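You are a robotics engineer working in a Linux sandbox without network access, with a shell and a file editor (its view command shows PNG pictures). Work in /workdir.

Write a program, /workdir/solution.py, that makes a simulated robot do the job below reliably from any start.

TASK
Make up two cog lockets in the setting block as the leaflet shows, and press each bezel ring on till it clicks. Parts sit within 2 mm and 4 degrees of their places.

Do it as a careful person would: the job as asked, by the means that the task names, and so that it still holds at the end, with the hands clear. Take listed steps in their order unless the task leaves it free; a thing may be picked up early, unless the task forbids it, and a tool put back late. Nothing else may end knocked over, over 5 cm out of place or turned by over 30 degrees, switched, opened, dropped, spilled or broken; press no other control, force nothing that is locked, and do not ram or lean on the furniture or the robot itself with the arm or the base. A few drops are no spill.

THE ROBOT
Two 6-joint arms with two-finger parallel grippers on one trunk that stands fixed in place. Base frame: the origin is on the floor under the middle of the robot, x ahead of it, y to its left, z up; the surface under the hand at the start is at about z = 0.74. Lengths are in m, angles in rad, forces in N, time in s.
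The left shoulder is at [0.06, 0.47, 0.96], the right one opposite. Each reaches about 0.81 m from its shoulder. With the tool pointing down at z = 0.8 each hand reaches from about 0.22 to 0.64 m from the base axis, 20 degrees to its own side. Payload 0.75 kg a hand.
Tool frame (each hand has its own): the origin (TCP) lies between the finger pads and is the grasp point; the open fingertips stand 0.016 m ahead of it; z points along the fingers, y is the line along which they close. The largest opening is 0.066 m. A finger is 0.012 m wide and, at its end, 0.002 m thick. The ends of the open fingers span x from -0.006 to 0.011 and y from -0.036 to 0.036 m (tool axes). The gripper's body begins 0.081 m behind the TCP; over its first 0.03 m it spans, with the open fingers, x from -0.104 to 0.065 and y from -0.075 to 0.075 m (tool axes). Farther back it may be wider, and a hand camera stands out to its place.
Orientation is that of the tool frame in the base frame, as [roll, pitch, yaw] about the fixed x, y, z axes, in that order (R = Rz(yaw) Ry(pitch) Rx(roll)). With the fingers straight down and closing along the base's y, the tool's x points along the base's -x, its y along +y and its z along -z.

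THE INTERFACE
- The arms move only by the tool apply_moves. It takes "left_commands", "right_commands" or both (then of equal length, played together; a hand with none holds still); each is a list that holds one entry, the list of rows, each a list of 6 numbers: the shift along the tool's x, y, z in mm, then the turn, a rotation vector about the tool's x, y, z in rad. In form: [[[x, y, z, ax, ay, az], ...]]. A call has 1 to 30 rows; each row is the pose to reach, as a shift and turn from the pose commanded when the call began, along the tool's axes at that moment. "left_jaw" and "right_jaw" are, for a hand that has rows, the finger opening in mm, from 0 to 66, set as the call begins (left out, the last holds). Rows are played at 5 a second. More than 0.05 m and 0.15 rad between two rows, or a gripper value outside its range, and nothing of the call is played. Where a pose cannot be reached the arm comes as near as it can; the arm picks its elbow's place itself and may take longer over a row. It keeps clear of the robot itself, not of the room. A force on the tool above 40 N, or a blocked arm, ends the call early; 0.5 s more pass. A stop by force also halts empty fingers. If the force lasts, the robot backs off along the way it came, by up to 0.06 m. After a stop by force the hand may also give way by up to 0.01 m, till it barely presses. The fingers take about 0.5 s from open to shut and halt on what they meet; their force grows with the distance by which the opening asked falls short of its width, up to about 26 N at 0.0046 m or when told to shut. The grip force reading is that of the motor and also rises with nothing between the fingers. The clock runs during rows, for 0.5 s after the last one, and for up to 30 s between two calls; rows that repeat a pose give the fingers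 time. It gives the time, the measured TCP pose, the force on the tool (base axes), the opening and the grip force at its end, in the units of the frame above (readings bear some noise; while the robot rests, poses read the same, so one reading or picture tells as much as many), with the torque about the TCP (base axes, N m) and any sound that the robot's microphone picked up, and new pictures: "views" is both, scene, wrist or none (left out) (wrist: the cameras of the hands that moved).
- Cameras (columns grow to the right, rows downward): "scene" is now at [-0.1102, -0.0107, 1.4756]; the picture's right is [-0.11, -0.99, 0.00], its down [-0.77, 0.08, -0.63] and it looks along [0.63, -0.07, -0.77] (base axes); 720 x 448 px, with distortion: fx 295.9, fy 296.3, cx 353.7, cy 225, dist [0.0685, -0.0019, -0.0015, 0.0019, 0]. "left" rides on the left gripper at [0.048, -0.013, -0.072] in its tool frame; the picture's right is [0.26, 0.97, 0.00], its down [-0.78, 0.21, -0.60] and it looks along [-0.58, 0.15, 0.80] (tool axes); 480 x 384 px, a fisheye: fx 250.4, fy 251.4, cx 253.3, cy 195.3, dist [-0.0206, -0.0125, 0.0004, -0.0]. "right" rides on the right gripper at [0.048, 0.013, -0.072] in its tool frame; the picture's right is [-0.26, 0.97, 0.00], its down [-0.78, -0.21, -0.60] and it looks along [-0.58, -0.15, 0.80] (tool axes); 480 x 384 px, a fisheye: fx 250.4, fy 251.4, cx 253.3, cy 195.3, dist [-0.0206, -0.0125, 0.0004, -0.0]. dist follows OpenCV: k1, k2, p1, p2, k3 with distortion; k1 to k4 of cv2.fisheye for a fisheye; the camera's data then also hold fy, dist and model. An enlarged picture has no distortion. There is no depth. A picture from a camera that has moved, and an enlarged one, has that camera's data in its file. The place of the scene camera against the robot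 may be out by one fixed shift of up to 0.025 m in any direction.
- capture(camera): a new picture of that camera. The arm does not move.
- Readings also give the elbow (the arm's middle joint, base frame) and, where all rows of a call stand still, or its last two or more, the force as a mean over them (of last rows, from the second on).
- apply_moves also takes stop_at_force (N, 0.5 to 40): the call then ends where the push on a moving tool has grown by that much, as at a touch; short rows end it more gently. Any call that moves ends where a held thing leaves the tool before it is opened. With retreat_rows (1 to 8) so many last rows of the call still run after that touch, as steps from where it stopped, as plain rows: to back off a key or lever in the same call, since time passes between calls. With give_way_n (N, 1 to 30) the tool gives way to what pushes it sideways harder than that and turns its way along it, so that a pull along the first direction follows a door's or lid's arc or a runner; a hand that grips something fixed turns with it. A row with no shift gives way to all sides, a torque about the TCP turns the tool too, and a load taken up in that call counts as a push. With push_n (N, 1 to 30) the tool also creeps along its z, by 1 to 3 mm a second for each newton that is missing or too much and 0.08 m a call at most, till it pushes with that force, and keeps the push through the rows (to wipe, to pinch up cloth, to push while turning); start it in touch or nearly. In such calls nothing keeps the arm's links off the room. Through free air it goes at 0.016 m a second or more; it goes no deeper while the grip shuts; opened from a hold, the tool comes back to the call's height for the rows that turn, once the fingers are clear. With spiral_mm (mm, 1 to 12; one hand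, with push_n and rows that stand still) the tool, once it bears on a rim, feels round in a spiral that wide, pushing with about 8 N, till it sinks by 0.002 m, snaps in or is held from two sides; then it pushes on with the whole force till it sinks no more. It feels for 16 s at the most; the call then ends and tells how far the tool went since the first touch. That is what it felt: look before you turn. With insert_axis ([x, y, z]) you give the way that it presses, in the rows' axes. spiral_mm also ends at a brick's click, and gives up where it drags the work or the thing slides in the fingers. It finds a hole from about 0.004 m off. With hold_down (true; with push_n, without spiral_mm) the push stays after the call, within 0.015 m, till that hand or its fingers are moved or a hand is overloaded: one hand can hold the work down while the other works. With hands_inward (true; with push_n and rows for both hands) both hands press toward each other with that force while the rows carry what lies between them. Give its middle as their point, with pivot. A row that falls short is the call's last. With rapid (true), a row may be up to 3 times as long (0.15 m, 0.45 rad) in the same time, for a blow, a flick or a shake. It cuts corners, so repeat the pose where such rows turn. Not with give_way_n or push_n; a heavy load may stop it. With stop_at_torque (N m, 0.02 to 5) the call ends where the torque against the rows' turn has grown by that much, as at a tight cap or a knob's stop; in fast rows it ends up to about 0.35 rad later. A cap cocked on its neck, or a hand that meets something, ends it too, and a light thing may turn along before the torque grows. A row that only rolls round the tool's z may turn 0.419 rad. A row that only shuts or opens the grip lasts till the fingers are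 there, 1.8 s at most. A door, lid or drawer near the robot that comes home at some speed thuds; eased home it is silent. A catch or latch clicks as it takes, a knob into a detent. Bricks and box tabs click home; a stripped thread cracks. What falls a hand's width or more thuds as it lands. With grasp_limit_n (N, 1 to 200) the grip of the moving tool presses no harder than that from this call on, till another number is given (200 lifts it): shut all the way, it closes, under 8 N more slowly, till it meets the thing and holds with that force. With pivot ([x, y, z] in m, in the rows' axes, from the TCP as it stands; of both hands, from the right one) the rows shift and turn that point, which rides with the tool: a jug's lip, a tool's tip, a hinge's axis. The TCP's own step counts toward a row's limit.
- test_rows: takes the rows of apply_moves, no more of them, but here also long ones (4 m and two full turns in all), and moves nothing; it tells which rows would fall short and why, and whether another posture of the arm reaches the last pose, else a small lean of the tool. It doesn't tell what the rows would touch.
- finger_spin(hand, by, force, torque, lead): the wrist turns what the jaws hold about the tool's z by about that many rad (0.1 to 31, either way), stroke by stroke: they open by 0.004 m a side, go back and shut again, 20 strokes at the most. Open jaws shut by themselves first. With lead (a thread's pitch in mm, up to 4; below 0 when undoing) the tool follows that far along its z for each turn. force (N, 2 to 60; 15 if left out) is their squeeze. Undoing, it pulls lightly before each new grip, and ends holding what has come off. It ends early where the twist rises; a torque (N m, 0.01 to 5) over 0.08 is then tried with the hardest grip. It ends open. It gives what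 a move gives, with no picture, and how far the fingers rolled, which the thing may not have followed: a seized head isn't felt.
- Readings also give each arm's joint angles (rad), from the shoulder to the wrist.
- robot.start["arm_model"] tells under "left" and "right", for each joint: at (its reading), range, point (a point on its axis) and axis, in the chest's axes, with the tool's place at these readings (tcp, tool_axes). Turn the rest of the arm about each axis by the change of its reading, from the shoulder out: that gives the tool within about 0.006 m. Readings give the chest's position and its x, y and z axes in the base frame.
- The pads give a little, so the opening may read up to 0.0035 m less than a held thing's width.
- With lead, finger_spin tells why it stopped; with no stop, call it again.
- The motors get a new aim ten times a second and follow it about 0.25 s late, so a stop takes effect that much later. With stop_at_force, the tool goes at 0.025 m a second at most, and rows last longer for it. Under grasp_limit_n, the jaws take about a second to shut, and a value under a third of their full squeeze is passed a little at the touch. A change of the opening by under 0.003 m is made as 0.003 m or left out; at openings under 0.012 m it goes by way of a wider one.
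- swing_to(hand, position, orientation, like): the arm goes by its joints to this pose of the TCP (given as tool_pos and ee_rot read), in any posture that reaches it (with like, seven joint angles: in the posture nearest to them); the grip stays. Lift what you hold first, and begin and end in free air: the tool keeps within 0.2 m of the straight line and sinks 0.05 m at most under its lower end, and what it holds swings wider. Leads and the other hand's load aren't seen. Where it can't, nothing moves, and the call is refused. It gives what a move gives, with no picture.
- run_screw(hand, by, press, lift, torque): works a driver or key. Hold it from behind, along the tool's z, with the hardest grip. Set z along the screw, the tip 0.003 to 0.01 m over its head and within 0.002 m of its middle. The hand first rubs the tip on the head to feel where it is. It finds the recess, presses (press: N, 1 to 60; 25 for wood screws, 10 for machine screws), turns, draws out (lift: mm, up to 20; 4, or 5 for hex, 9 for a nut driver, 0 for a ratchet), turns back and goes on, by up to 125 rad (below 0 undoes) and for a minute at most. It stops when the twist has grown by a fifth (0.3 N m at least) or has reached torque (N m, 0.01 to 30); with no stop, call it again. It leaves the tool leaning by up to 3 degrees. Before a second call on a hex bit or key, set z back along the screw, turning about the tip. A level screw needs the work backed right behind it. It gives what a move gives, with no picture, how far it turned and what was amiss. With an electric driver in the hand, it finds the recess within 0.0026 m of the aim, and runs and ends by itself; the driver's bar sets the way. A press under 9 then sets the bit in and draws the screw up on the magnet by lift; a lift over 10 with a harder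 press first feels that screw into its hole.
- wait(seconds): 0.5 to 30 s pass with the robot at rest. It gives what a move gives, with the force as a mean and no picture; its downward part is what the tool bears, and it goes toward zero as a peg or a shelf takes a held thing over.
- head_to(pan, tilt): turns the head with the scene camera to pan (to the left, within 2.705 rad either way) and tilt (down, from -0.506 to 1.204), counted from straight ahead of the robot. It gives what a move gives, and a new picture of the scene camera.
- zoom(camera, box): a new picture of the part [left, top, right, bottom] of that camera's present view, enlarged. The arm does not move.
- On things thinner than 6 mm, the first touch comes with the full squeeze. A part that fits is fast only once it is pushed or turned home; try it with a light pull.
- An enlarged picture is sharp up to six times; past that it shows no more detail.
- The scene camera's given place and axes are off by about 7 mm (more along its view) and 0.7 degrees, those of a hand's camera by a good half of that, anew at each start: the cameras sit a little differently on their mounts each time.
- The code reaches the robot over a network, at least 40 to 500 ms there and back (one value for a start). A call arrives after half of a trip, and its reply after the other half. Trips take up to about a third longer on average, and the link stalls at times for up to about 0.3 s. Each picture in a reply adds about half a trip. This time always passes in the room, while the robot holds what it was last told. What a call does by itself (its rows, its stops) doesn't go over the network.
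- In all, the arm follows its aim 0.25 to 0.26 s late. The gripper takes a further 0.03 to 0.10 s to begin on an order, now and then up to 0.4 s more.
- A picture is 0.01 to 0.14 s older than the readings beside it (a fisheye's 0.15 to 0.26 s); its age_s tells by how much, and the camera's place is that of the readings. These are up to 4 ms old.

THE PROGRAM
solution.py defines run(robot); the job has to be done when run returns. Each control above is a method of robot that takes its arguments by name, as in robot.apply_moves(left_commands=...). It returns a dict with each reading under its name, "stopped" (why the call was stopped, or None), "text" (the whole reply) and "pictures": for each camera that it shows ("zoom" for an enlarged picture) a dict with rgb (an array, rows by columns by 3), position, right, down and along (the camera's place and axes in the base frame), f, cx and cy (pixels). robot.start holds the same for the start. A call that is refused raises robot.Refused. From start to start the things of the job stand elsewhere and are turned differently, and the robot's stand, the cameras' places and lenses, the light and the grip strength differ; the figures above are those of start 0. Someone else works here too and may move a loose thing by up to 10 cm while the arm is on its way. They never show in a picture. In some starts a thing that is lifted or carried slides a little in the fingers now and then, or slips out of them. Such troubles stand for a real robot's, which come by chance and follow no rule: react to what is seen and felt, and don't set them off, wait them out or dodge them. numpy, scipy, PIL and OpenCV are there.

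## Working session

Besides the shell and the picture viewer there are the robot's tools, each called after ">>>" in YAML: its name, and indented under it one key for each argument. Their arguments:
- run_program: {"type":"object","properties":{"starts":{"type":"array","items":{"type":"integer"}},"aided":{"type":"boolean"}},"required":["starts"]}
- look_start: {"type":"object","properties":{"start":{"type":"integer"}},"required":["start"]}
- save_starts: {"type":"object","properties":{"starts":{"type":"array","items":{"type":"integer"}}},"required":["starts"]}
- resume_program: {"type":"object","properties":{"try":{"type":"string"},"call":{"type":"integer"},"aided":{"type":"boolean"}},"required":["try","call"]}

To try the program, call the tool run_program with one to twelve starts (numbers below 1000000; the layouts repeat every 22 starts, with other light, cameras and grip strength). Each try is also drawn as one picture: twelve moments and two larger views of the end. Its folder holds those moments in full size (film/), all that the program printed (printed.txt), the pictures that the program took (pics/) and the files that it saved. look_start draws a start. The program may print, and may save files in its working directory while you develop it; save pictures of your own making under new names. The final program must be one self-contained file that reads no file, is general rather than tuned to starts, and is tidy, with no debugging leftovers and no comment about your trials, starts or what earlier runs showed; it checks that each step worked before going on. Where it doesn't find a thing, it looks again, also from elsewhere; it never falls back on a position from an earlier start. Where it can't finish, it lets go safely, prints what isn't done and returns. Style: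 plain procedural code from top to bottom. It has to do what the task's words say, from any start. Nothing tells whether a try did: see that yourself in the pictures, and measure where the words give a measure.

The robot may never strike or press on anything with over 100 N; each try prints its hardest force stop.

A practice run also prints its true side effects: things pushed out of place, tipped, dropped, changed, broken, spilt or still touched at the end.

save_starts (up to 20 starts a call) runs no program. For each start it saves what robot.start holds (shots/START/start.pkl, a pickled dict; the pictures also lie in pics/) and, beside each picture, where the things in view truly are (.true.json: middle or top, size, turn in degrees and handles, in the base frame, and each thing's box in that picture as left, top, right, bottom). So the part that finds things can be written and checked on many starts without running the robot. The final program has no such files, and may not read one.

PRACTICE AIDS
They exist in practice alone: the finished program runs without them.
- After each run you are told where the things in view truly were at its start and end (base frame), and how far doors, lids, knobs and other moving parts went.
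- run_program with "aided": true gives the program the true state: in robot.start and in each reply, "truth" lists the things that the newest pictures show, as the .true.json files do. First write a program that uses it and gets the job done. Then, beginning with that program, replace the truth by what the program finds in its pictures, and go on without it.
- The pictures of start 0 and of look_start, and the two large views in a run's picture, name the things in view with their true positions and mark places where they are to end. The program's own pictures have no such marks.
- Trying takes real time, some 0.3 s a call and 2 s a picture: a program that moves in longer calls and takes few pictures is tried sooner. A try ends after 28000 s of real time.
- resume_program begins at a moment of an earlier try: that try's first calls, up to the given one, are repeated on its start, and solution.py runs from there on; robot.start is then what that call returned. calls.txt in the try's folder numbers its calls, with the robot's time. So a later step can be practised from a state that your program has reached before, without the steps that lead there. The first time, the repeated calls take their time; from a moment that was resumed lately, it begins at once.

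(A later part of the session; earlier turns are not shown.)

>>> run_program:
  starts: [12,13,14,15,16,17,18,19,20,21]
  aided: false

```text
start 12: the program ran to its end; ended at 1174 s after 560 calls; force stops 0; side effects: none; picture: runs/040_start12/film.png
truly, at the start (base frame, m): locket case middle [0.471, 0.045, 0.765], turned -90.0 degrees; finished brass disc middle [0.467, 0.125, 0.761], turned -90.0 degrees; copper cog middle [0.579, -0.035, 0.762], turned -90.0 degrees; locket case middle [0.471, -0.245, 0.765], turned -90.0 degrees; finished brass disc middle [0.467, -0.325, 0.761], turned -90.0 degrees; copper cog middle [0.579, -0.165, 0.762], turned -90.0 degrees; bezel ring middle [0.562, 0.128, 0.764], turned -90.0 degrees; bezel ring middle [0.562, -0.328, 0.764], turned -90.0 degrees; setting block middle [0.482, -0.1, 0.762], turned -90.0 degrees; blue job board middle [0.517, -0.1, 0.752], turned -90.0 degrees
truly, at the end (base frame, m): locket case middle [0.487, -0.055, 0.777], turned -89.0 degrees; finished brass disc middle [0.483, -0.055, 0.776], turned -101.0 degrees; copper cog middle [0.483, -0.055, 0.778], turned -90.0 degrees; domed lens middle [0.483, -0.056, 0.783], turned -101.0 degrees; locket case middle [0.486, -0.145, 0.777], turned -90.0 degrees; finished brass disc middle [0.482, -0.145, 0.776], turned -73.0 degrees; copper cog middle [0.481, -0.146, 0.778], turned -90.0 degrees; domed lens middle [0.482, -0.145, 0.783], turned -82.0 degrees; bezel ring middle [0.483, -0.055, 0.781], turned -113.0 degrees; bezel ring middle [0.482, -0.145, 0.781], turned -64.0 degrees; wax tin middle [0.462, -0.71, 0.748], turned -90.0 degrees; pendant box middle [0.372, -0.71, 0.749], turned -86.0 degrees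; setting block middle [0.482, -0.1, 0.762], turned -90.0 degrees; blue job board middle [0.517, -0.1, 0.752], turned -90.0 degrees; teal mailer left inner wall middle [0.282, -0.736, 0.741], turned to -0.0 degrees (shut 90.0, open 0.0); teal mailer left wall top middle [0.282, -0.765, 0.741], turned to -0.0 degrees (shut 90.0, open 0.0)
truly, parts that move: teal mailer left inner wall turns from 90 (shut) to 0 (open) degrees: -0 at the start, -0 to -0 on the way, -0 at the end; teal mailer left wall top turns from 90 (shut) to 0 (open) degrees: -0 at the start, -0 to -0 on the way, -0 at the end
The right locket is made up.
The left locket is made up.

start 13: the program ran to its end; ended at 802 s after 414 calls; force stops 0; side effects: none; picture: runs/040_start13/film.png
truly, at the start (base frame, m): locket case middle [0.471, 0.045, 0.765], turned -90.0 degrees; finished brass disc middle [0.467, 0.125, 0.761], turned -90.0 degrees; copper cog middle [0.579, -0.035, 0.762], turned -90.0 degrees; locket case middle [0.471, -0.245, 0.765], turned -90.0 degrees; finished brass disc middle [0.467, -0.325, 0.761], turned -90.0 degrees; copper cog middle [0.579, -0.165, 0.762], turned -90.0 degrees; bezel ring middle [0.562, 0.128, 0.764], turned -90.0 degrees; bezel ring middle [0.562, -0.328, 0.764], turned -90.0 degrees; setting block middle [0.482, -0.1, 0.762], turned -90.0 degrees; blue job board middle [0.517, -0.1, 0.752], turned -90.0 degrees
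truly, at the end (base frame, m): locket case middle [0.486, -0.055, 0.777], turned -91.0 degrees; finished brass disc middle [0.482, -0.055, 0.776], turned -103.0 degrees; copper cog middle [0.482, -0.055, 0.778], turned -90.0 degrees; domed lens middle [0.482, -0.055, 0.783], turned -102.0 degrees; locket case middle [0.486, -0.145, 0.777], turned -90.0 degrees; finished brass disc middle [0.482, -0.145, 0.776], turned -72.0 degrees; copper cog middle [0.482, -0.146, 0.778], turned -90.0 degrees; domed lens middle [0.482, -0.145, 0.783], turned -76.0 degrees; bezel ring middle [0.482, -0.055, 0.781], turned -107.0 degrees; bezel ring middle [0.482, -0.145, 0.781], turned -74.0 degrees; wax tin middle [0.462, -0.71, 0.748], turned -90.0 degrees; pendant box middle [0.372, -0.71, 0.749], turned -86.0 degrees; setting block middle [0.482, -0.1, 0.762], turned -90.0 degrees; blue job board middle [0.517, -0.1, 0.752], turned -90.0 degrees; teal mailer left inner wall middle [0.282, -0.736, 0.741], turned to -0.0 degrees (shut 90.0, open 0.0); teal mailer left wall top middle [0.282, -0.765, 0.741], turned to -0.0 degrees (shut 90.0, open 0.0)
truly, parts that move: teal mailer left inner wall turns from 90 (shut) to 0 (open) degrees: -0 at the start, -0 to -0 on the way, -0 at the end; teal mailer left wall top turns from 90 (shut) to 0 (open) degrees: -0 at the start, -0 to -0 on the way, -0 at the end
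The right locket is made up.
The left locket is made up.

start 14: the program ran to its end; ended at 896 s after 436 calls; force stops 0; side effects: none; picture: runs/040_start14/film.png
truly, at the start (base frame, m): locket case middle [0.471, 0.045, 0.765], turned -90.0 degrees; finished brass disc middle [0.467, 0.125, 0.761], turned -90.0 degrees; copper cog middle [0.579, -0.035, 0.762], turned -90.0 degrees; domed lens middle [0.562, 0.045, 0.765], turned -90.0 degrees; locket case middle [0.471, -0.245, 0.765], turned -90.0 degrees; finished brass disc middle [0.467, -0.325, 0.761], turned -90.0 degrees; copper cog middle [0.579, -0.165, 0.762], turned -90.0 degrees; domed lens middle [0.562, -0.245, 0.765], turned -90.0 degrees; bezel ring middle [0.562, 0.128, 0.764], turned -90.0 degrees; bezel ring middle [0.562, -0.328, 0.764], turned -90.0 degrees; setting block middle [0.482, -0.1, 0.762], turned -90.0 degrees; blue job board middle [0.517, -0.1, 0.752], turned -90.0 degrees
truly, at the end (base frame, m): locket case middle [0.487, -0.055, 0.777], turned -90.0 degrees; finished brass disc middle [0.483, -0.055, 0.776], turned -102.0 degrees; copper cog middle [0.483, -0.056, 0.778], turned -90.0 degrees; domed lens middle [0.482, -0.056, 0.783], turned -101.0 degrees; locket case middle [0.486, -0.145, 0.777], turned -90.0 degrees; finished brass disc middle [0.482, -0.146, 0.776], turned -70.0 degrees; copper cog middle [0.481, -0.145, 0.778], turned -90.0 degrees; domed lens middle [0.482, -0.145, 0.783], turned -76.0 degrees; bezel ring middle [0.482, -0.055, 0.781], turned -108.0 degrees; bezel ring middle [0.481, -0.145, 0.781], turned -69.0 degrees; wax tin middle [0.462, -0.71, 0.748], turned -90.0 degrees; pendant box middle [0.372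, -0.71, 0.749], turned -86.0 degrees; setting block middle [0.482, -0.1, 0.762], turned -90.0 degrees; blue job board middle [0.517, -0.1, 0.752], turned -90.0 degrees; teal mailer left inner wall middle [0.282, -0.736, 0.741], turned to -0.0 degrees (shut 90.0, open 0.0)
truly, parts that move: teal mailer left inner wall turns from 90 (shut) to 0 (open) degrees: -0 at the start, -0 to -0 on the way, -0 at the end; teal mailer left wall top turns from 90 (shut) to 0 (open) degrees: -0 at the start, -0 to -0 on the way, -0 at the end; teal mailer left lid wing turns from 90 (shut) to 0 (open) degrees: 0 at the start, 0 to 0 on the way, 0 at the end
The right locket is made up.
The left locket is made up.

start 15: the program ran to its end; ended at 1126 s after 458 calls; force stops 0; side effects: none; picture: runs/040_start15/film.png
truly, at the start (base frame, m): locket case middle [0.471, 0.045, 0.765], turned -90.0 degrees; finished brass disc middle [0.467, 0.125, 0.761], turned -90.0 degrees; copper cog middle [0.579, -0.035, 0.762], turned -90.0 degrees; domed lens middle [0.562, 0.045, 0.765], turned -90.0 degrees; locket case middle [0.471, -0.245, 0.765], turned -90.0 degrees; finished brass disc middle [0.467, -0.325, 0.761], turned -90.0 degrees; copper cog middle [0.579, -0.165, 0.762], turned -90.0 degrees; domed lens middle [0.562, -0.245, 0.765], turned -90.0 degrees; bezel ring middle [0.562, 0.128, 0.764], turned -90.0 degrees; bezel ring middle [0.562, -0.328, 0.764], turned -90.0 degrees; setting block middle [0.482, -0.1, 0.762], turned -90.0 degrees; blue job board middle [0.517, -0.1, 0.752], turned -90.0 degrees
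truly, at the end (base frame, m): locket case middle [0.486, -0.055, 0.777], turned -90.0 degrees; finished brass disc middle [0.481, -0.055, 0.776], turned -101.0 degrees; copper cog middle [0.482, -0.054, 0.778], turned -90.0 degrees; domed lens middle [0.482, -0.055, 0.783], turned -101.0 degrees; locket case middle [0.486, -0.145, 0.777], turned -92.0 degrees; finished brass disc middle [0.481, -0.145, 0.776], turned -76.0 degrees; copper cog middle [0.481, -0.145, 0.778], turned -91.0 degrees; domed lens middle [0.482, -0.145, 0.783], turned -80.0 degrees; bezel ring middle [0.482, -0.055, 0.781], turned -107.0 degrees; bezel ring middle [0.481, -0.145, 0.781], turned -74.0 degrees; wax tin middle [0.462, -0.71, 0.748], turned -90.0 degrees; pendant box middle [0.372, -0.71, 0.749], turned -86.0 degrees; setting block middle [0.482, -0.1, 0.762], turned -90.0 degrees; blue job board middle [0.517, -0.1, 0.752], turned -90.0 degrees; teal mailer left inner wall middle [0.282, -0.736, 0.741], turned to -0.0 degrees (shut 90.0, open 0.0); teal mailer left wall top middle [0.282, -0.765, 0.741], turned to -0.0 degrees (shut 90.0, open 0.0)
truly, parts that move: teal mailer left inner wall turns from 90 (shut) to 0 (open) degrees: -0 at the start, -0 to -0 on the way, -0 at the end; teal mailer left wall top turns from 90 (shut) to 0 (open) degrees: -0 at the start, -0 to -0 on the way, -0 at the end
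The right locket is made up.
The left locket is made up.

start 16: the program ran to its end; ended at 916 s after 402 calls; force stops 0; side effects: none; picture: runs/040_start16/film.png
truly, at the start (base frame, m): locket case middle [0.471, 0.045, 0.765], turned -90.0 degrees; finished brass disc middle [0.467, 0.125, 0.761], turned -90.0 degrees; copper cog middle [0.579, -0.035, 0.762], turned -90.0 degrees; domed lens middle [0.562, 0.045, 0.765], turned -90.0 degrees; locket case middle [0.471, -0.245, 0.765], turned -90.0 degrees; finished brass disc middle [0.467, -0.325, 0.761], turned -90.0 degrees; copper cog middle [0.579, -0.165, 0.762], turned -90.0 degrees; domed lens middle [0.562, -0.245, 0.765], turned -90.0 degrees; bezel ring middle [0.562, 0.128, 0.764], turned -90.0 degrees; bezel ring middle [0.562, -0.328, 0.764], turned -90.0 degrees; setting block middle [0.482, -0.1, 0.762], turned -90.0 degrees; blue job board middle [0.517, -0.1, 0.752], turned -90.0 degrees
truly, at the end (base frame, m): locket case middle [0.486, -0.056, 0.777], turned -90.0 degrees; finished brass disc middle [0.482, -0.056, 0.776], turned -101.0 degrees; copper cog middle [0.482, -0.055, 0.778], turned -90.0 degrees; domed lens middle [0.481, -0.055, 0.783], turned -100.0 degrees; locket case middle [0.486, -0.146, 0.777], turned -90.0 degrees; finished brass disc middle [0.482, -0.146, 0.776], turned -72.0 degrees; copper cog middle [0.482, -0.146, 0.778], turned -90.0 degrees; domed lens middle [0.482, -0.146, 0.783], turned -75.0 degrees; bezel ring middle [0.482, -0.056, 0.781], turned -107.0 degrees; bezel ring middle [0.482, -0.146, 0.781], turned -69.0 degrees; wax tin middle [0.462, -0.71, 0.748], turned -90.0 degrees; pendant box middle [0.372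, -0.71, 0.749], turned -86.0 degrees; setting block middle [0.482, -0.1, 0.762], turned -90.0 degrees; blue job board middle [0.517, -0.1, 0.752], turned -90.0 degrees; teal mailer left inner wall middle [0.282, -0.736, 0.741], turned to -0.0 degrees (shut 90.0, open 0.0); teal mailer left wall top middle [0.282, -0.765, 0.741], turned to -0.0 degrees (shut 90.0, open 0.0)
truly, parts that move: teal mailer left inner wall turns from 90 (shut) to 0 (open) degrees: -0 at the start, -0 to -0 on the way, -0 at the end; teal mailer left wall top turns from 90 (shut) to 0 (open) degrees: -0 at the start, -0 to -0 on the way, -0 at the end
The right locket is made up.
The left locket is made up.

start 17: the program ran to its end; ended at 1105 s after 516 calls; force stops 0; side effects: none; picture: runs/040_start17/film.png
truly, at the start (base frame, m): locket case middle [0.471, 0.045, 0.765], turned -90.0 degrees; finished brass disc middle [0.467, 0.125, 0.761], turned -90.0 degrees; copper cog middle [0.579, -0.035, 0.762], turned -90.0 degrees; domed lens middle [0.562, 0.045, 0.765], turned -90.0 degrees; locket case middle [0.471, -0.245, 0.765], turned -90.0 degrees; finished brass disc middle [0.467, -0.325, 0.761], turned -90.0 degrees; copper cog middle [0.579, -0.165, 0.762], turned -90.0 degrees; domed lens middle [0.562, -0.245, 0.765], turned -90.0 degrees; bezel ring middle [0.562, 0.128, 0.764], turned -90.0 degrees; bezel ring middle [0.562, -0.328, 0.764], turned -90.0 degrees; setting block middle [0.482, -0.1, 0.762], turned -90.0 degrees; blue job board middle [0.517, -0.1, 0.752], turned -90.0 degrees; locket leaflet middle [0.786, -0.014, 0.873], turned -95.0 degrees
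truly, at the end (base frame, m): locket case middle [0.486, -0.055, 0.777], turned -90.0 degrees; finished brass disc middle [0.481, -0.055, 0.776], turned -103.0 degrees; copper cog middle [0.482, -0.055, 0.778], turned -90.0 degrees; domed lens middle [0.481, -0.055, 0.783], turned -101.0 degrees; locket case middle [0.486, -0.145, 0.777], turned -90.0 degrees; finished brass disc middle [0.482, -0.145, 0.776], turned -72.0 degrees; copper cog middle [0.481, -0.145, 0.778], turned -90.0 degrees; domed lens middle [0.481, -0.145, 0.783], turned -77.0 degrees; bezel ring middle [0.482, -0.055, 0.781], turned -106.0 degrees; bezel ring middle [0.481, -0.145, 0.781], turned -69.0 degrees; wax tin middle [0.462, -0.71, 0.748], turned -90.0 degrees; pendant box middle [0.372, -0.71, 0.749], turned -86.0 degrees; setting block middle [0.482, -0.1, 0.762], turned -90.0 degrees; blue job board middle [0.517, -0.1, 0.752], turned -90.0 degrees; teal mailer left inner wall middle [0.282, -0.736, 0.741], turned to -0.0 degrees (shut 90.0, open 0.0); teal mailer left wall top middle [0.282, -0.765, 0.741], turned to -0.0 degrees (shut 90.0, open 0.0)
truly, parts that move: teal mailer left inner wall turns from 90 (shut) to 0 (open) degrees: -0 at the start, -0 to -0 on the way, -0 at the end; teal mailer left wall top turns from 90 (shut) to 0 (open) degrees: -0 at the start, -0 to -0 on the way, -0 at the end
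The right locket is made up.
The left locket is made up.

start 18: the program ran to its end; ended at 1525 s after 652 calls; force stops 0; side effects: none; picture: runs/040_start18/film.png
truly, at the start (base frame, m): locket case middle [0.471, 0.045, 0.765], turned -90.0 degrees; finished brass disc middle [0.467, 0.125, 0.761], turned -90.0 degrees; copper cog middle [0.579, -0.035, 0.762], turned -90.0 degrees; domed lens middle [0.562, 0.045, 0.765], turned -90.0 degrees; locket case middle [0.471, -0.245, 0.765], turned -90.0 degrees; finished brass disc middle [0.467, -0.325, 0.761], turned -90.0 degrees; copper cog middle [0.579, -0.165, 0.762], turned -90.0 degrees; bezel ring middle [0.562, 0.128, 0.764], turned -90.0 degrees; bezel ring middle [0.562, -0.328, 0.764], turned -90.0 degrees; setting block middle [0.482, -0.1, 0.762], turned -90.0 degrees; blue job board middle [0.517, -0.1, 0.752], turned -90.0 degrees
truly, at the end (base frame, m): locket case middle [0.487, -0.054, 0.777], turned -90.0 degrees; finished brass disc middle [0.482, -0.054, 0.776], turned -101.0 degrees; copper cog middle [0.483, -0.054, 0.778], turned -91.0 degrees; domed lens middle [0.482, -0.054, 0.783], turned -101.0 degrees; locket case middle [0.485, -0.144, 0.777], turned -89.0 degrees; finished brass disc middle [0.481, -0.144, 0.776], turned -71.0 degrees; copper cog middle [0.481, -0.144, 0.778], turned -89.0 degrees; domed lens middle [0.481, -0.145, 0.783], turned -74.0 degrees; bezel ring middle [0.482, -0.054, 0.781], turned -107.0 degrees; bezel ring middle [0.481, -0.145, 0.781], turned -72.0 degrees; wax tin middle [0.462, -0.71, 0.748], turned -90.0 degrees; pendant box middle [0.372, -0.71, 0.749], turned -86.0 degrees; setting block middle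 [0.482, -0.099, 0.762], turned -90.0 degrees; blue job board middle [0.517, -0.1, 0.752], turned -90.0 degrees; teal mailer left inner wall middle [0.282, -0.736, 0.741], turned to -0.0 degrees (shut 90.0, open 0.0); teal mailer left wall top middle [0.282, -0.765, 0.741], turned to -0.0 degrees (shut 90.0, open 0.0)
truly, parts that move: teal mailer left inner wall turns from 90 (shut) to 0 (open) degrees: -0 at the start, -0 to -0 on the way, -0 at the end; teal mailer left wall top turns from 90 (shut) to 0 (open) degrees: -0 at the start, -0 to -0 on the way, -0 at the end
The right locket is made up.
The left locket is made up.

start 19: the program ran to its end; ended at 902 s after 434 calls; force stops 0; side effects: none; picture: runs/040_start19/film.png
truly, at the start (base frame, m): locket case middle [0.471, 0.045, 0.765], turned -90.0 degrees; finished brass disc middle [0.467, 0.125, 0.761], turned -90.0 degrees; copper cog middle [0.579, -0.035, 0.762], turned -90.0 degrees; domed lens middle [0.562, 0.045, 0.765], turned -90.0 degrees; locket case middle [0.471, -0.245, 0.765], turned -90.0 degrees; finished brass disc middle [0.467, -0.325, 0.761], turned -90.0 degrees; copper cog middle [0.579, -0.165, 0.762], turned -90.0 degrees; domed lens middle [0.562, -0.245, 0.765], turned -90.0 degrees; bezel ring middle [0.562, 0.128, 0.764], turned -90.0 degrees; bezel ring middle [0.562, -0.328, 0.764], turned -90.0 degrees; setting block middle [0.482, -0.1, 0.762], turned -90.0 degrees; blue job board middle [0.517, -0.1, 0.752], turned -90.0 degrees
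truly, at the end (base frame, m): locket case middle [0.486, -0.056, 0.777], turned -90.0 degrees; finished brass disc middle [0.481, -0.056, 0.776], turned -101.0 degrees; copper cog middle [0.483, -0.055, 0.778], turned -90.0 degrees; domed lens middle [0.482, -0.056, 0.783], turned -101.0 degrees; locket case middle [0.486, -0.146, 0.777], turned -89.0 degrees; finished brass disc middle [0.482, -0.146, 0.776], turned -72.0 degrees; copper cog middle [0.482, -0.146, 0.778], turned -90.0 degrees; domed lens middle [0.483, -0.146, 0.783], turned -74.0 degrees; bezel ring middle [0.482, -0.056, 0.781], turned -107.0 degrees; bezel ring middle [0.482, -0.146, 0.781], turned -69.0 degrees; wax tin middle [0.462, -0.71, 0.748], turned -90.0 degrees; pendant box middle [0.372, -0.71, 0.749], turned -86.0 degrees; setting block middle [0.482, -0.1, 0.762], turned -90.0 degrees; blue job board middle [0.517, -0.1, 0.752], turned -90.0 degrees; teal mailer left inner wall middle [0.282, -0.736, 0.741], turned to -0.0 degrees (shut 90.0, open 0.0); teal mailer left wall top middle [0.282, -0.765, 0.741], turned to -0.0 degrees (shut 90.0, open 0.0)
truly, parts that move: teal mailer left inner wall turns from 90 (shut) to 0 (open) degrees: -0 at the start, -0 to -0 on the way, -0 at the end; teal mailer left wall top turns from 90 (shut) to 0 (open) degrees: -0 at the start, -0 to -0 on the way, -0 at the end
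The right locket is made up.
The left locket is made up.

start 20: the program ran to its end; ended at 1015 s after 439 calls; force stops 0; side effects: none; picture: runs/040_start20/film.png
truly, at the start (base frame, m): locket case middle [0.471, 0.045, 0.765], turned -90.0 degrees; finished brass disc middle [0.467, 0.125, 0.761], turned -90.0 degrees; copper cog middle [0.579, -0.035, 0.762], turned -90.0 degrees; locket case middle [0.471, -0.245, 0.765], turned -90.0 degrees; finished brass disc middle [0.467, -0.325, 0.761], turned -90.0 degrees; copper cog middle [0.579, -0.165, 0.762], turned -90.0 degrees; domed lens middle [0.562, -0.245, 0.765], turned -90.0 degrees; bezel ring middle [0.562, 0.128, 0.764], turned -90.0 degrees; bezel ring middle [0.562, -0.328, 0.764], turned -90.0 degrees; setting block middle [0.482, -0.1, 0.762], turned -90.0 degrees; blue job board middle [0.517, -0.1, 0.752], turned -90.0 degrees
truly, at the end (base frame, m): locket case middle [0.486, -0.056, 0.777], turned -90.0 degrees; finished brass disc middle [0.481, -0.056, 0.776], turned -100.0 degrees; copper cog middle [0.483, -0.055, 0.778], turned -90.0 degrees; domed lens middle [0.482, -0.056, 0.783], turned -101.0 degrees; locket case middle [0.486, -0.146, 0.777], turned -90.0 degrees; finished brass disc middle [0.482, -0.146, 0.776], turned -72.0 degrees; copper cog middle [0.481, -0.145, 0.778], turned -90.0 degrees; domed lens middle [0.482, -0.146, 0.783], turned -76.0 degrees; bezel ring middle [0.482, -0.056, 0.781], turned -107.0 degrees; bezel ring middle [0.481, -0.146, 0.781], turned -69.0 degrees; wax tin middle [0.462, -0.71, 0.748], turned -90.0 degrees; pendant box middle [0.372, -0.71, 0.749], turned -86.0 degrees; setting block middle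 [0.482, -0.1, 0.762], turned -90.0 degrees; blue job board middle [0.517, -0.1, 0.752], turned -90.0 degrees; teal mailer left inner wall middle [0.282, -0.736, 0.741], turned to -0.0 degrees (shut 90.0, open 0.0); teal mailer left wall top middle [0.282, -0.765, 0.741], turned to -0.0 degrees (shut 90.0, open 0.0)
truly, parts that move: teal mailer left inner wall turns from 90 (shut) to 0 (open) degrees: -0 at the start, -0 to -0 on the way, -0 at the end; teal mailer left wall top turns from 90 (shut) to 0 (open) degrees: -0 at the start, -0 to -0 on the way, -0 at the end
The right locket is made up.
The left locket is made up.

start 21: the program ran to its end; ended at 935 s after 436 calls; force stops 0; side effects: none; picture: runs/040_start21/film.png
truly, at the start (base frame, m): locket case middle [0.471, 0.145, 0.765], turned -90.0 degrees; finished brass disc middle [0.467, 0.225, 0.761], turned -90.0 degrees; copper cog middle [0.579, 0.065, 0.762], turned -90.0 degrees; domed lens middle [0.562, 0.145, 0.765], turned -90.0 degrees; locket case middle [0.471, -0.145, 0.765], turned -90.0 degrees; finished brass disc middle [0.467, -0.225, 0.761], turned -90.0 degrees; copper cog middle [0.579, -0.065, 0.762], turned -90.0 degrees; domed lens middle [0.562, -0.145, 0.765], turned -90.0 degrees; bezel ring middle [0.562, 0.228, 0.764], turned -90.0 degrees; bezel ring middle [0.562, -0.228, 0.764], turned -90.0 degrees; teal mailer left back ear middle [0.359, -0.703, 0.741], turned to 0.0 degrees (shut 90.0, open 0.0); teal mailer left outer wall middle [0.282, -0.695, 0.741], turned to -0.0 degrees (shut 90.0, open 0.0); pendant box middle [0.372, -0.61, 0.749], turned -86.0 degrees; teal mailer left wall top middle [0.282, -0.665, 0.741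], turned to -0.0 degrees (shut 90.0, open 0.0); teal mailer left inner wall middle [0.282, -0.636, 0.741], turned to -0.0 degrees (shut 90.0, open 0.0); teal mailer left lid wing middle [0.437, -0.714, 0.741], turned to 0.0 degrees (shut 90.0, open 0.0)
truly, at the end (base frame, m): locket case middle [0.486, 0.045, 0.777], turned -90.0 degrees; finished brass disc middle [0.481, 0.046, 0.776], turned -104.0 degrees; copper cog middle [0.481, 0.046, 0.778], turned -90.0 degrees; domed lens middle [0.481, 0.046, 0.783], turned -103.0 degrees; locket case middle [0.486, -0.045, 0.777], turned -89.0 degrees; finished brass disc middle [0.482, -0.045, 0.776], turned -77.0 degrees; copper cog middle [0.481, -0.045, 0.778], turned -90.0 degrees; domed lens middle [0.482, -0.045, 0.783], turned -78.0 degrees; bezel ring middle [0.481, 0.046, 0.781], turned -107.0 degrees; bezel ring middle [0.482, -0.045, 0.781], turned -71.0 degrees; wax tin middle [0.462, -0.61, 0.748], turned -90.0 degrees; pendant box middle [0.372, -0.61, 0.749], turned -86.0 degrees; teal mailer left inner wall middle [0.282, -0.636, 0.741], turned to -0.0 degrees (shut 90.0, open 0.0); teal mailer left lid wing middle [0.437, -0.714, 0.741], turned to 0.0 degrees (shut 90.0, open 0.0); teal mailer left back ear middle [0.359, -0.703, 0.741], turned to 0.0 degrees (shut 90.0, open 0.0); teal mailer left wall top middle [0.282, -0.665, 0.741], turned to -0.0 degrees (shut 90.0, open 0.0)
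truly, parts that move: teal mailer left back ear turns from 90 (shut) to 0 (open) degrees: 0 at the start, 0 to 0 on the way, 0 at the end; teal mailer left outer wall turns from 90 (shut) to 0 (open) degrees: -0 at the start, -0 to -0 on the way, -0 at the end; teal mailer left wall top turns from 90 (shut) to 0 (open) degrees: -0 at the start, -0 to -0 on the way, -0 at the end; teal mailer left inner wall turns from 90 (shut) to 0 (open) degrees: -0 at the start, -0 to -0 on the way, -0 at the end; teal mailer left lid wing turns from 90 (shut) to 0 (open) degrees: 0 at the start, 0 to 0 on the way, 0 at the end
The right locket is made up.
The left locket is made up.
```

```bash
cd /workdir && cmp solution.py dev/final_040.py && ls runs/040_start18 runs/040_start18/film && cat runs/040_start18/printed.txt && ls runs/040_start18/pics | tail -4 && for s in 12 13 14 15 16 17 18 19 20 21; do echo $s $(awk '{print $4}' runs/040_start$s/calls.txt | sort | uniq -c | tr '\n' ' '); done
python3 - <<'EOF'
import glob,cv2,numpy as np
ims=[]
for s in range(12,22):
    z=sorted(glob.glob(f'/workdir/runs/040_start{s}/pics/*zoom*.png'),key=lambda p:int(p.split('/')[-1].split('_')[0]))
    im=cv2.imread(z[-1]); im=cv2.resize(im,(380,304)); im=(255*(im/255.)**0.7).astype(np.uint8)
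    cv2.putText(im,str(s),(5,22),0,0.7,(0,255,255),2); ims.append(im)
cv2.imwrite('/tmp/ends.png',np.vstack([np.hstack(ims[:5]),np.hstack(ims[5:])]))
EOF
```

```text
runs/040_start18:
calls.txt
film
film.png
pics
printed.txt
solution.py

runs/040_start18/film:
00_0s.png
01_60s.png
02_97s.png
03_161s.png
04_227s.png
05_360s.png
06_500s.png
07_730s.png
08_858s.png
09_1058s.png
10_1240s.png
11_1525s.png
The right locket is made up.
The left locket is made up.
701_zoom.json
701_zoom.png
711_zoom.json
711_zoom.png
12 426 apply_moves 47 capture 87 zoom
13 285 apply_moves 47 capture 82 zoom
14 304 apply_moves 47 capture 85 zoom
15 329 apply_moves 47 capture 82 zoom
16 278 apply_moves 47 capture 77 zoom
17 385 apply_moves 47 capture 84 zoom
18 492 apply_moves 60 capture 100 zoom
19 305 apply_moves 49 capture 80 zoom
20 315 apply_moves 47 capture 77 zoom
21 307 apply_moves 47 capture 82 zoom
```

View /tmp/ends.png

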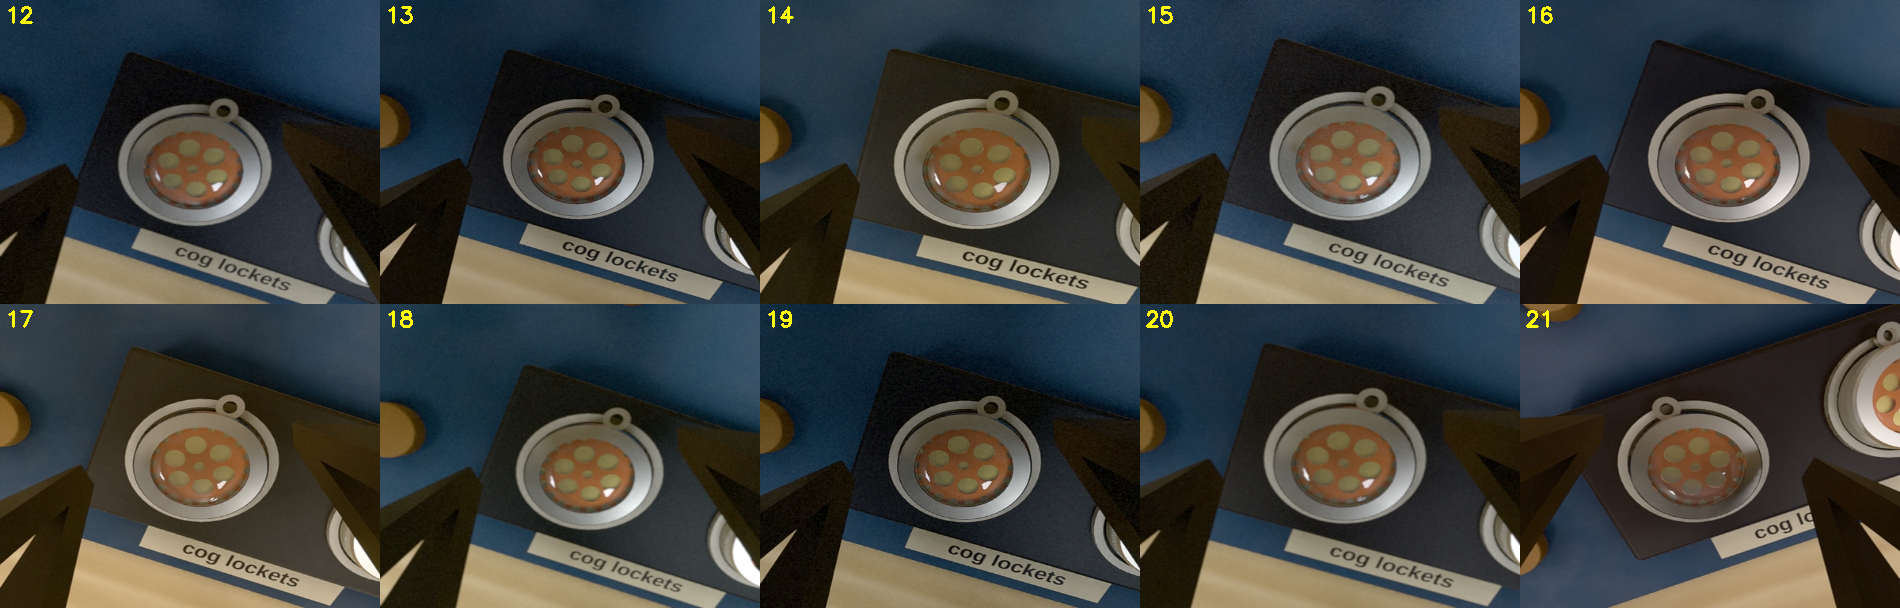

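View /workdir/runs/040_start18/film.png

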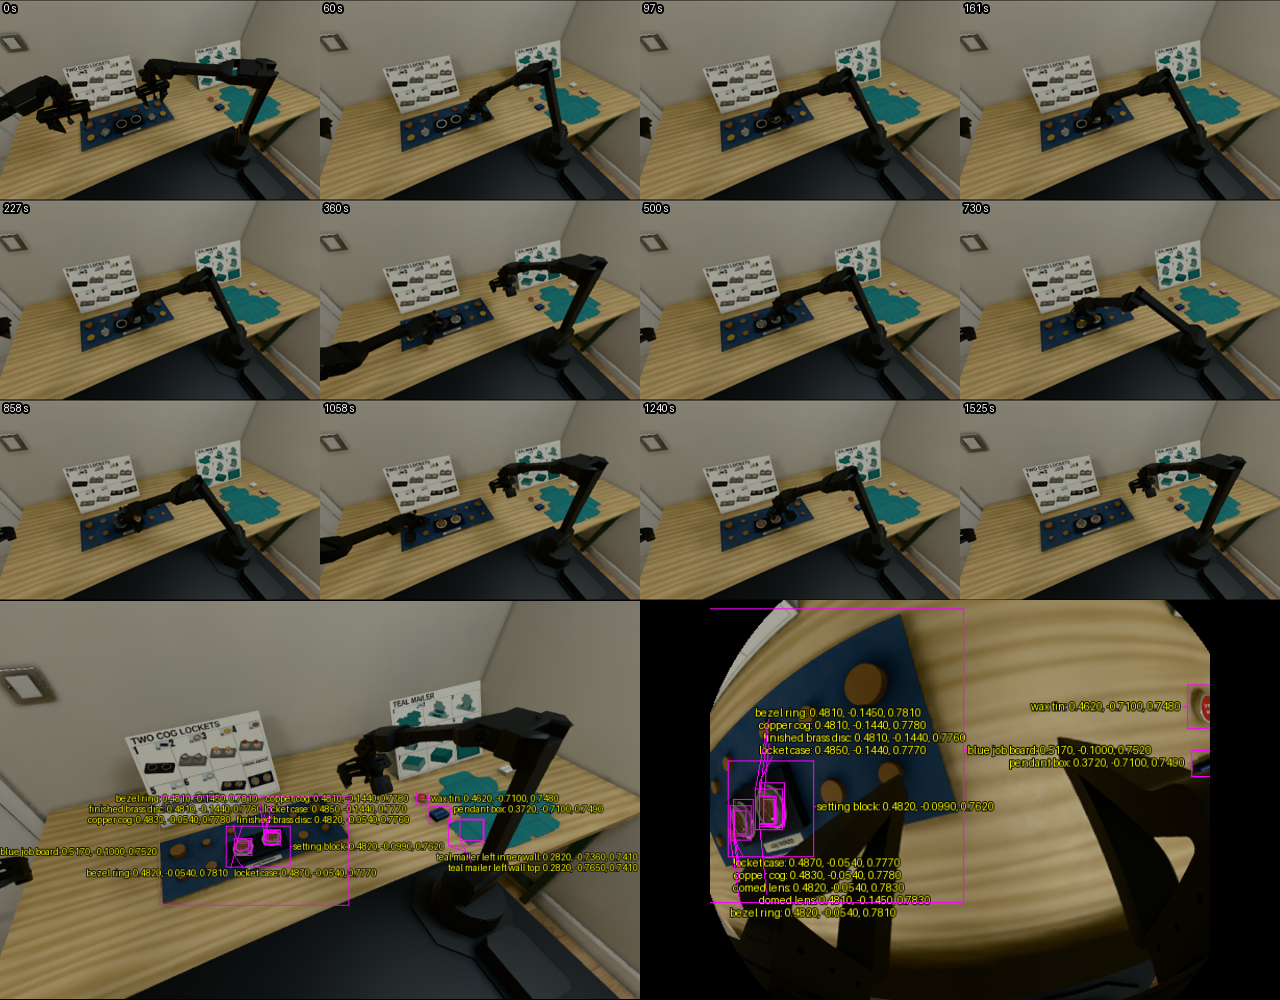

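```bash
cd /workdir && for s in 16 18 19; do echo $s; awk '{c=substr($4,1,1); if (c=="c") printf "C"; else if (c=="z") printf "z"} END {print ""}' runs/040_start$s/calls.txt; done
python3 - <<'EOF'
import glob,cv2,numpy as np
for s,n in ((18,48),(19,80)):
    z=sorted(glob.glob(f'/workdir/runs/040_start{s}/pics/*zoom*.png'),key=lambda p:int(p.split('/')[-1].split('_')[0]))[2:2+n]
    ims=[]
    for p in z:
        im=cv2.imread(p); im=cv2.resize(im,(240,192) if s==18 else (190,152),interpolation=cv2.INTER_AREA); im=(255*(im/255.)**0.7).astype(np.uint8)
        cv2.putText(im,p.split('/')[-1][:3],(3,14),0,0.5,(0,255,255),1); ims.append(im)
    w=8 if s==18 else 10
    while len(ims)%w: ims.append(ims[0]*0)
    cv2.imwrite(f'/tmp/z{s}.png',np.vstack([np.hstack(ims[i:i+w]) for i in range(0,len(ims),w)]))
EOF
```

```text
16
CCzzCCCzzzCCzzzzCCzzzCCzzzzzzCCzzzCCzzzzCCzzzCCzzzzzCCzzzCCzzzzCCzzzCCzzzzCCzzzCCzzzzCCzzzCCzzzzCCzzzCCzzzCCzzCCzzzCCzzzCCzz
18
CCzzCCCzzzzCCzzzzzCCzzCCzzzCCzzzzzCCzzzzCCzzzzzCCzzzCCzzzzCCzzzCCzzzzzCCzzzzCCzzzzzzCCzzzzCCzzzzzCCzzzCCzzzzCCzzzCCzzzzCCzzCCCCCzCCzzzzCCzzzzCCzzCCzzzCCzzzzCCzz
19
CCzzCCCzzzCCzzzzCCzzCCzzzCCzzzzzCCzzzCCzzzzCCzzzCCzzzzzCCzzzCCzzzzCCzzzCCzzzzCCzzzCCzzzzCCzzzCCzzzzCCzzzCCzzzCCzzCCzzzCCzzzzzCCzz
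```

View /tmp/z18.png

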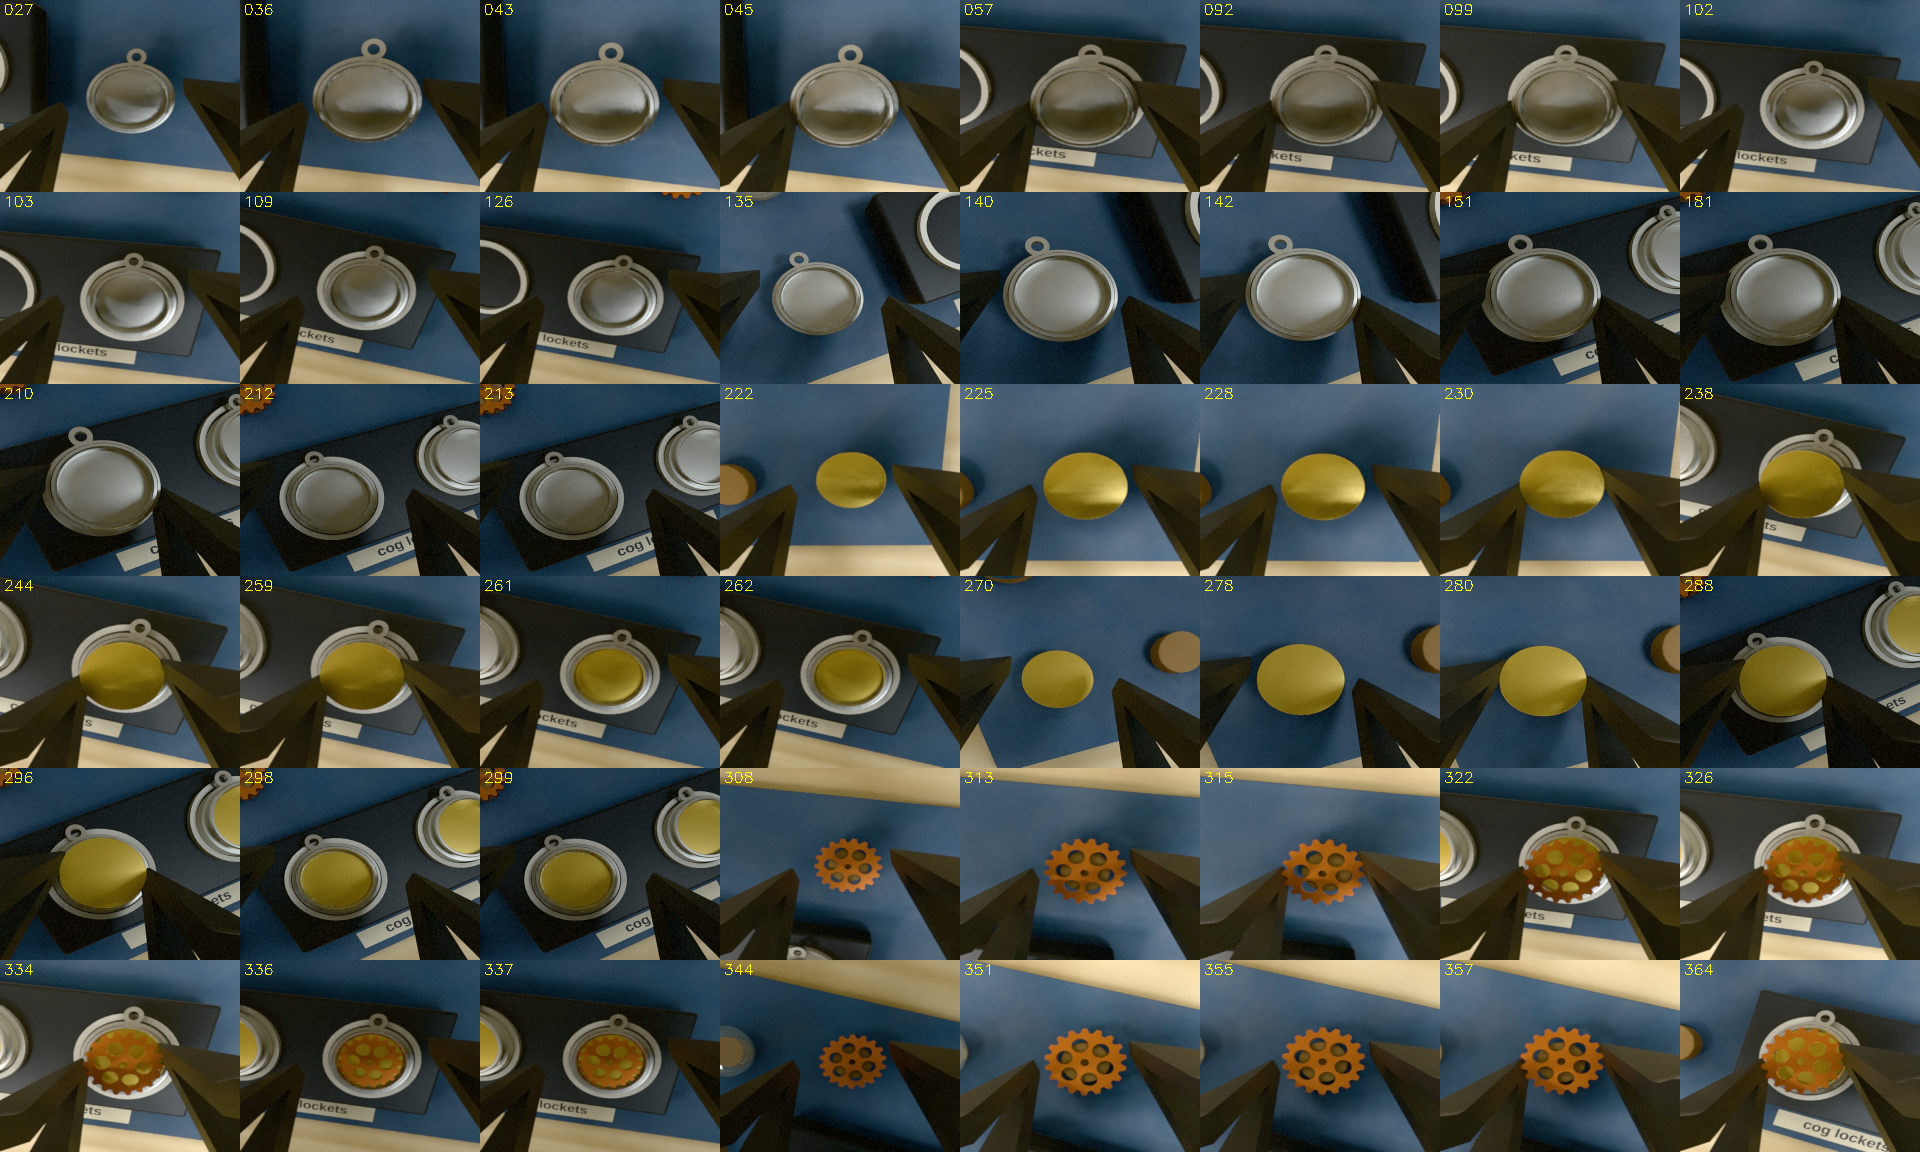

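View /tmp/z19.png

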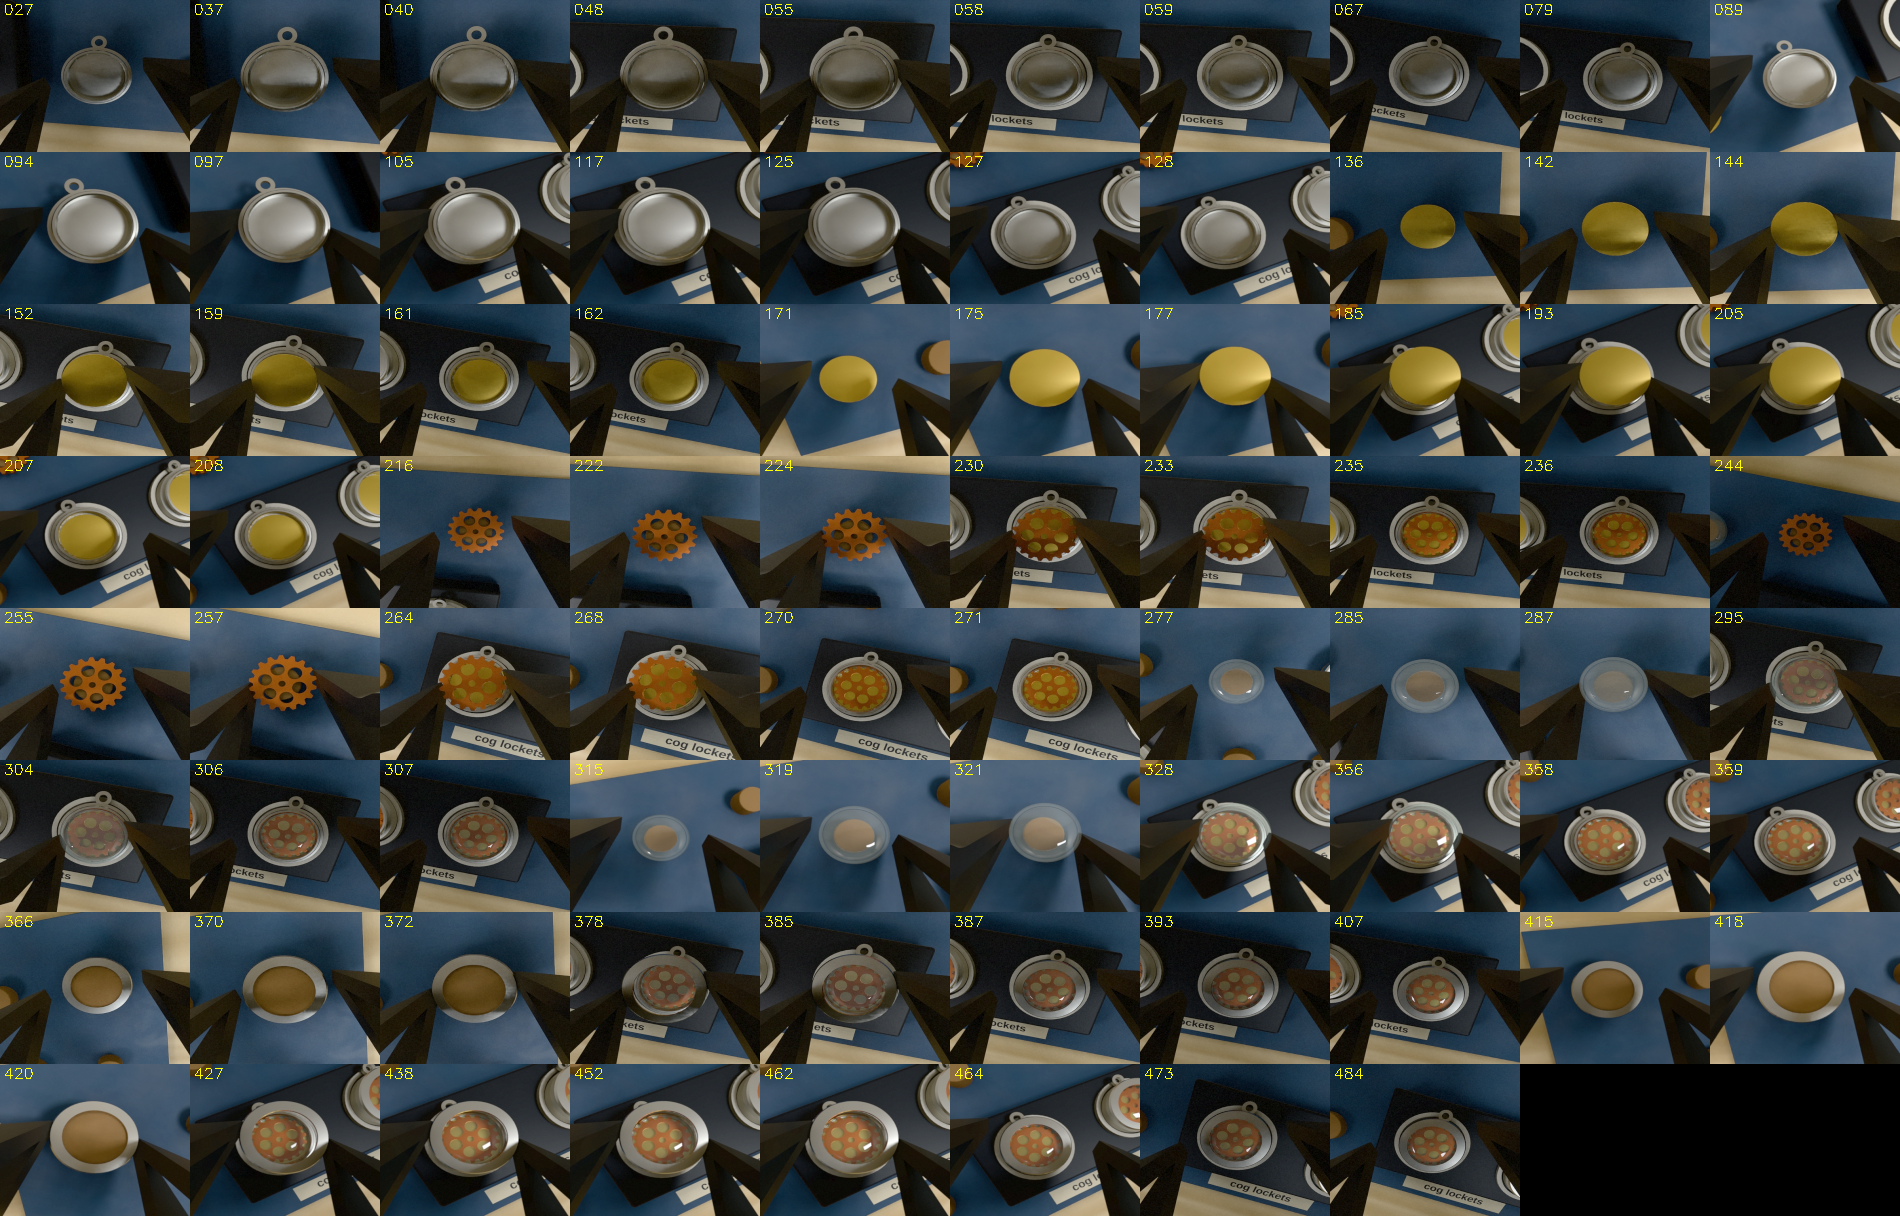

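```bash
cd /workdir && python3 - <<'EOF'
import glob,cv2,numpy as np
z=sorted(glob.glob('/workdir/runs/040_start18/pics/*zoom*.png'),key=lambda p:int(p.split('/')[-1].split('_')[0]))[71:91]
ims=[]
for p in z:
    im=cv2.imread(p); im=cv2.resize(im,(380,int(380*im.shape[0]/im.shape[1])),interpolation=cv2.INTER_AREA); im=(255*(im/255.)**0.7).astype(np.uint8)
    cv2.putText(im,p.split('/')[-1][:3],(3,18),0,0.6,(0,255,255),2); ims.append(im)
cv2.imwrite('/tmp/z18.png',np.vstack([np.hstack(ims[i:i+5]) for i in range(0,len(ims),5)]))
EOF
```

```text
(no output)
```

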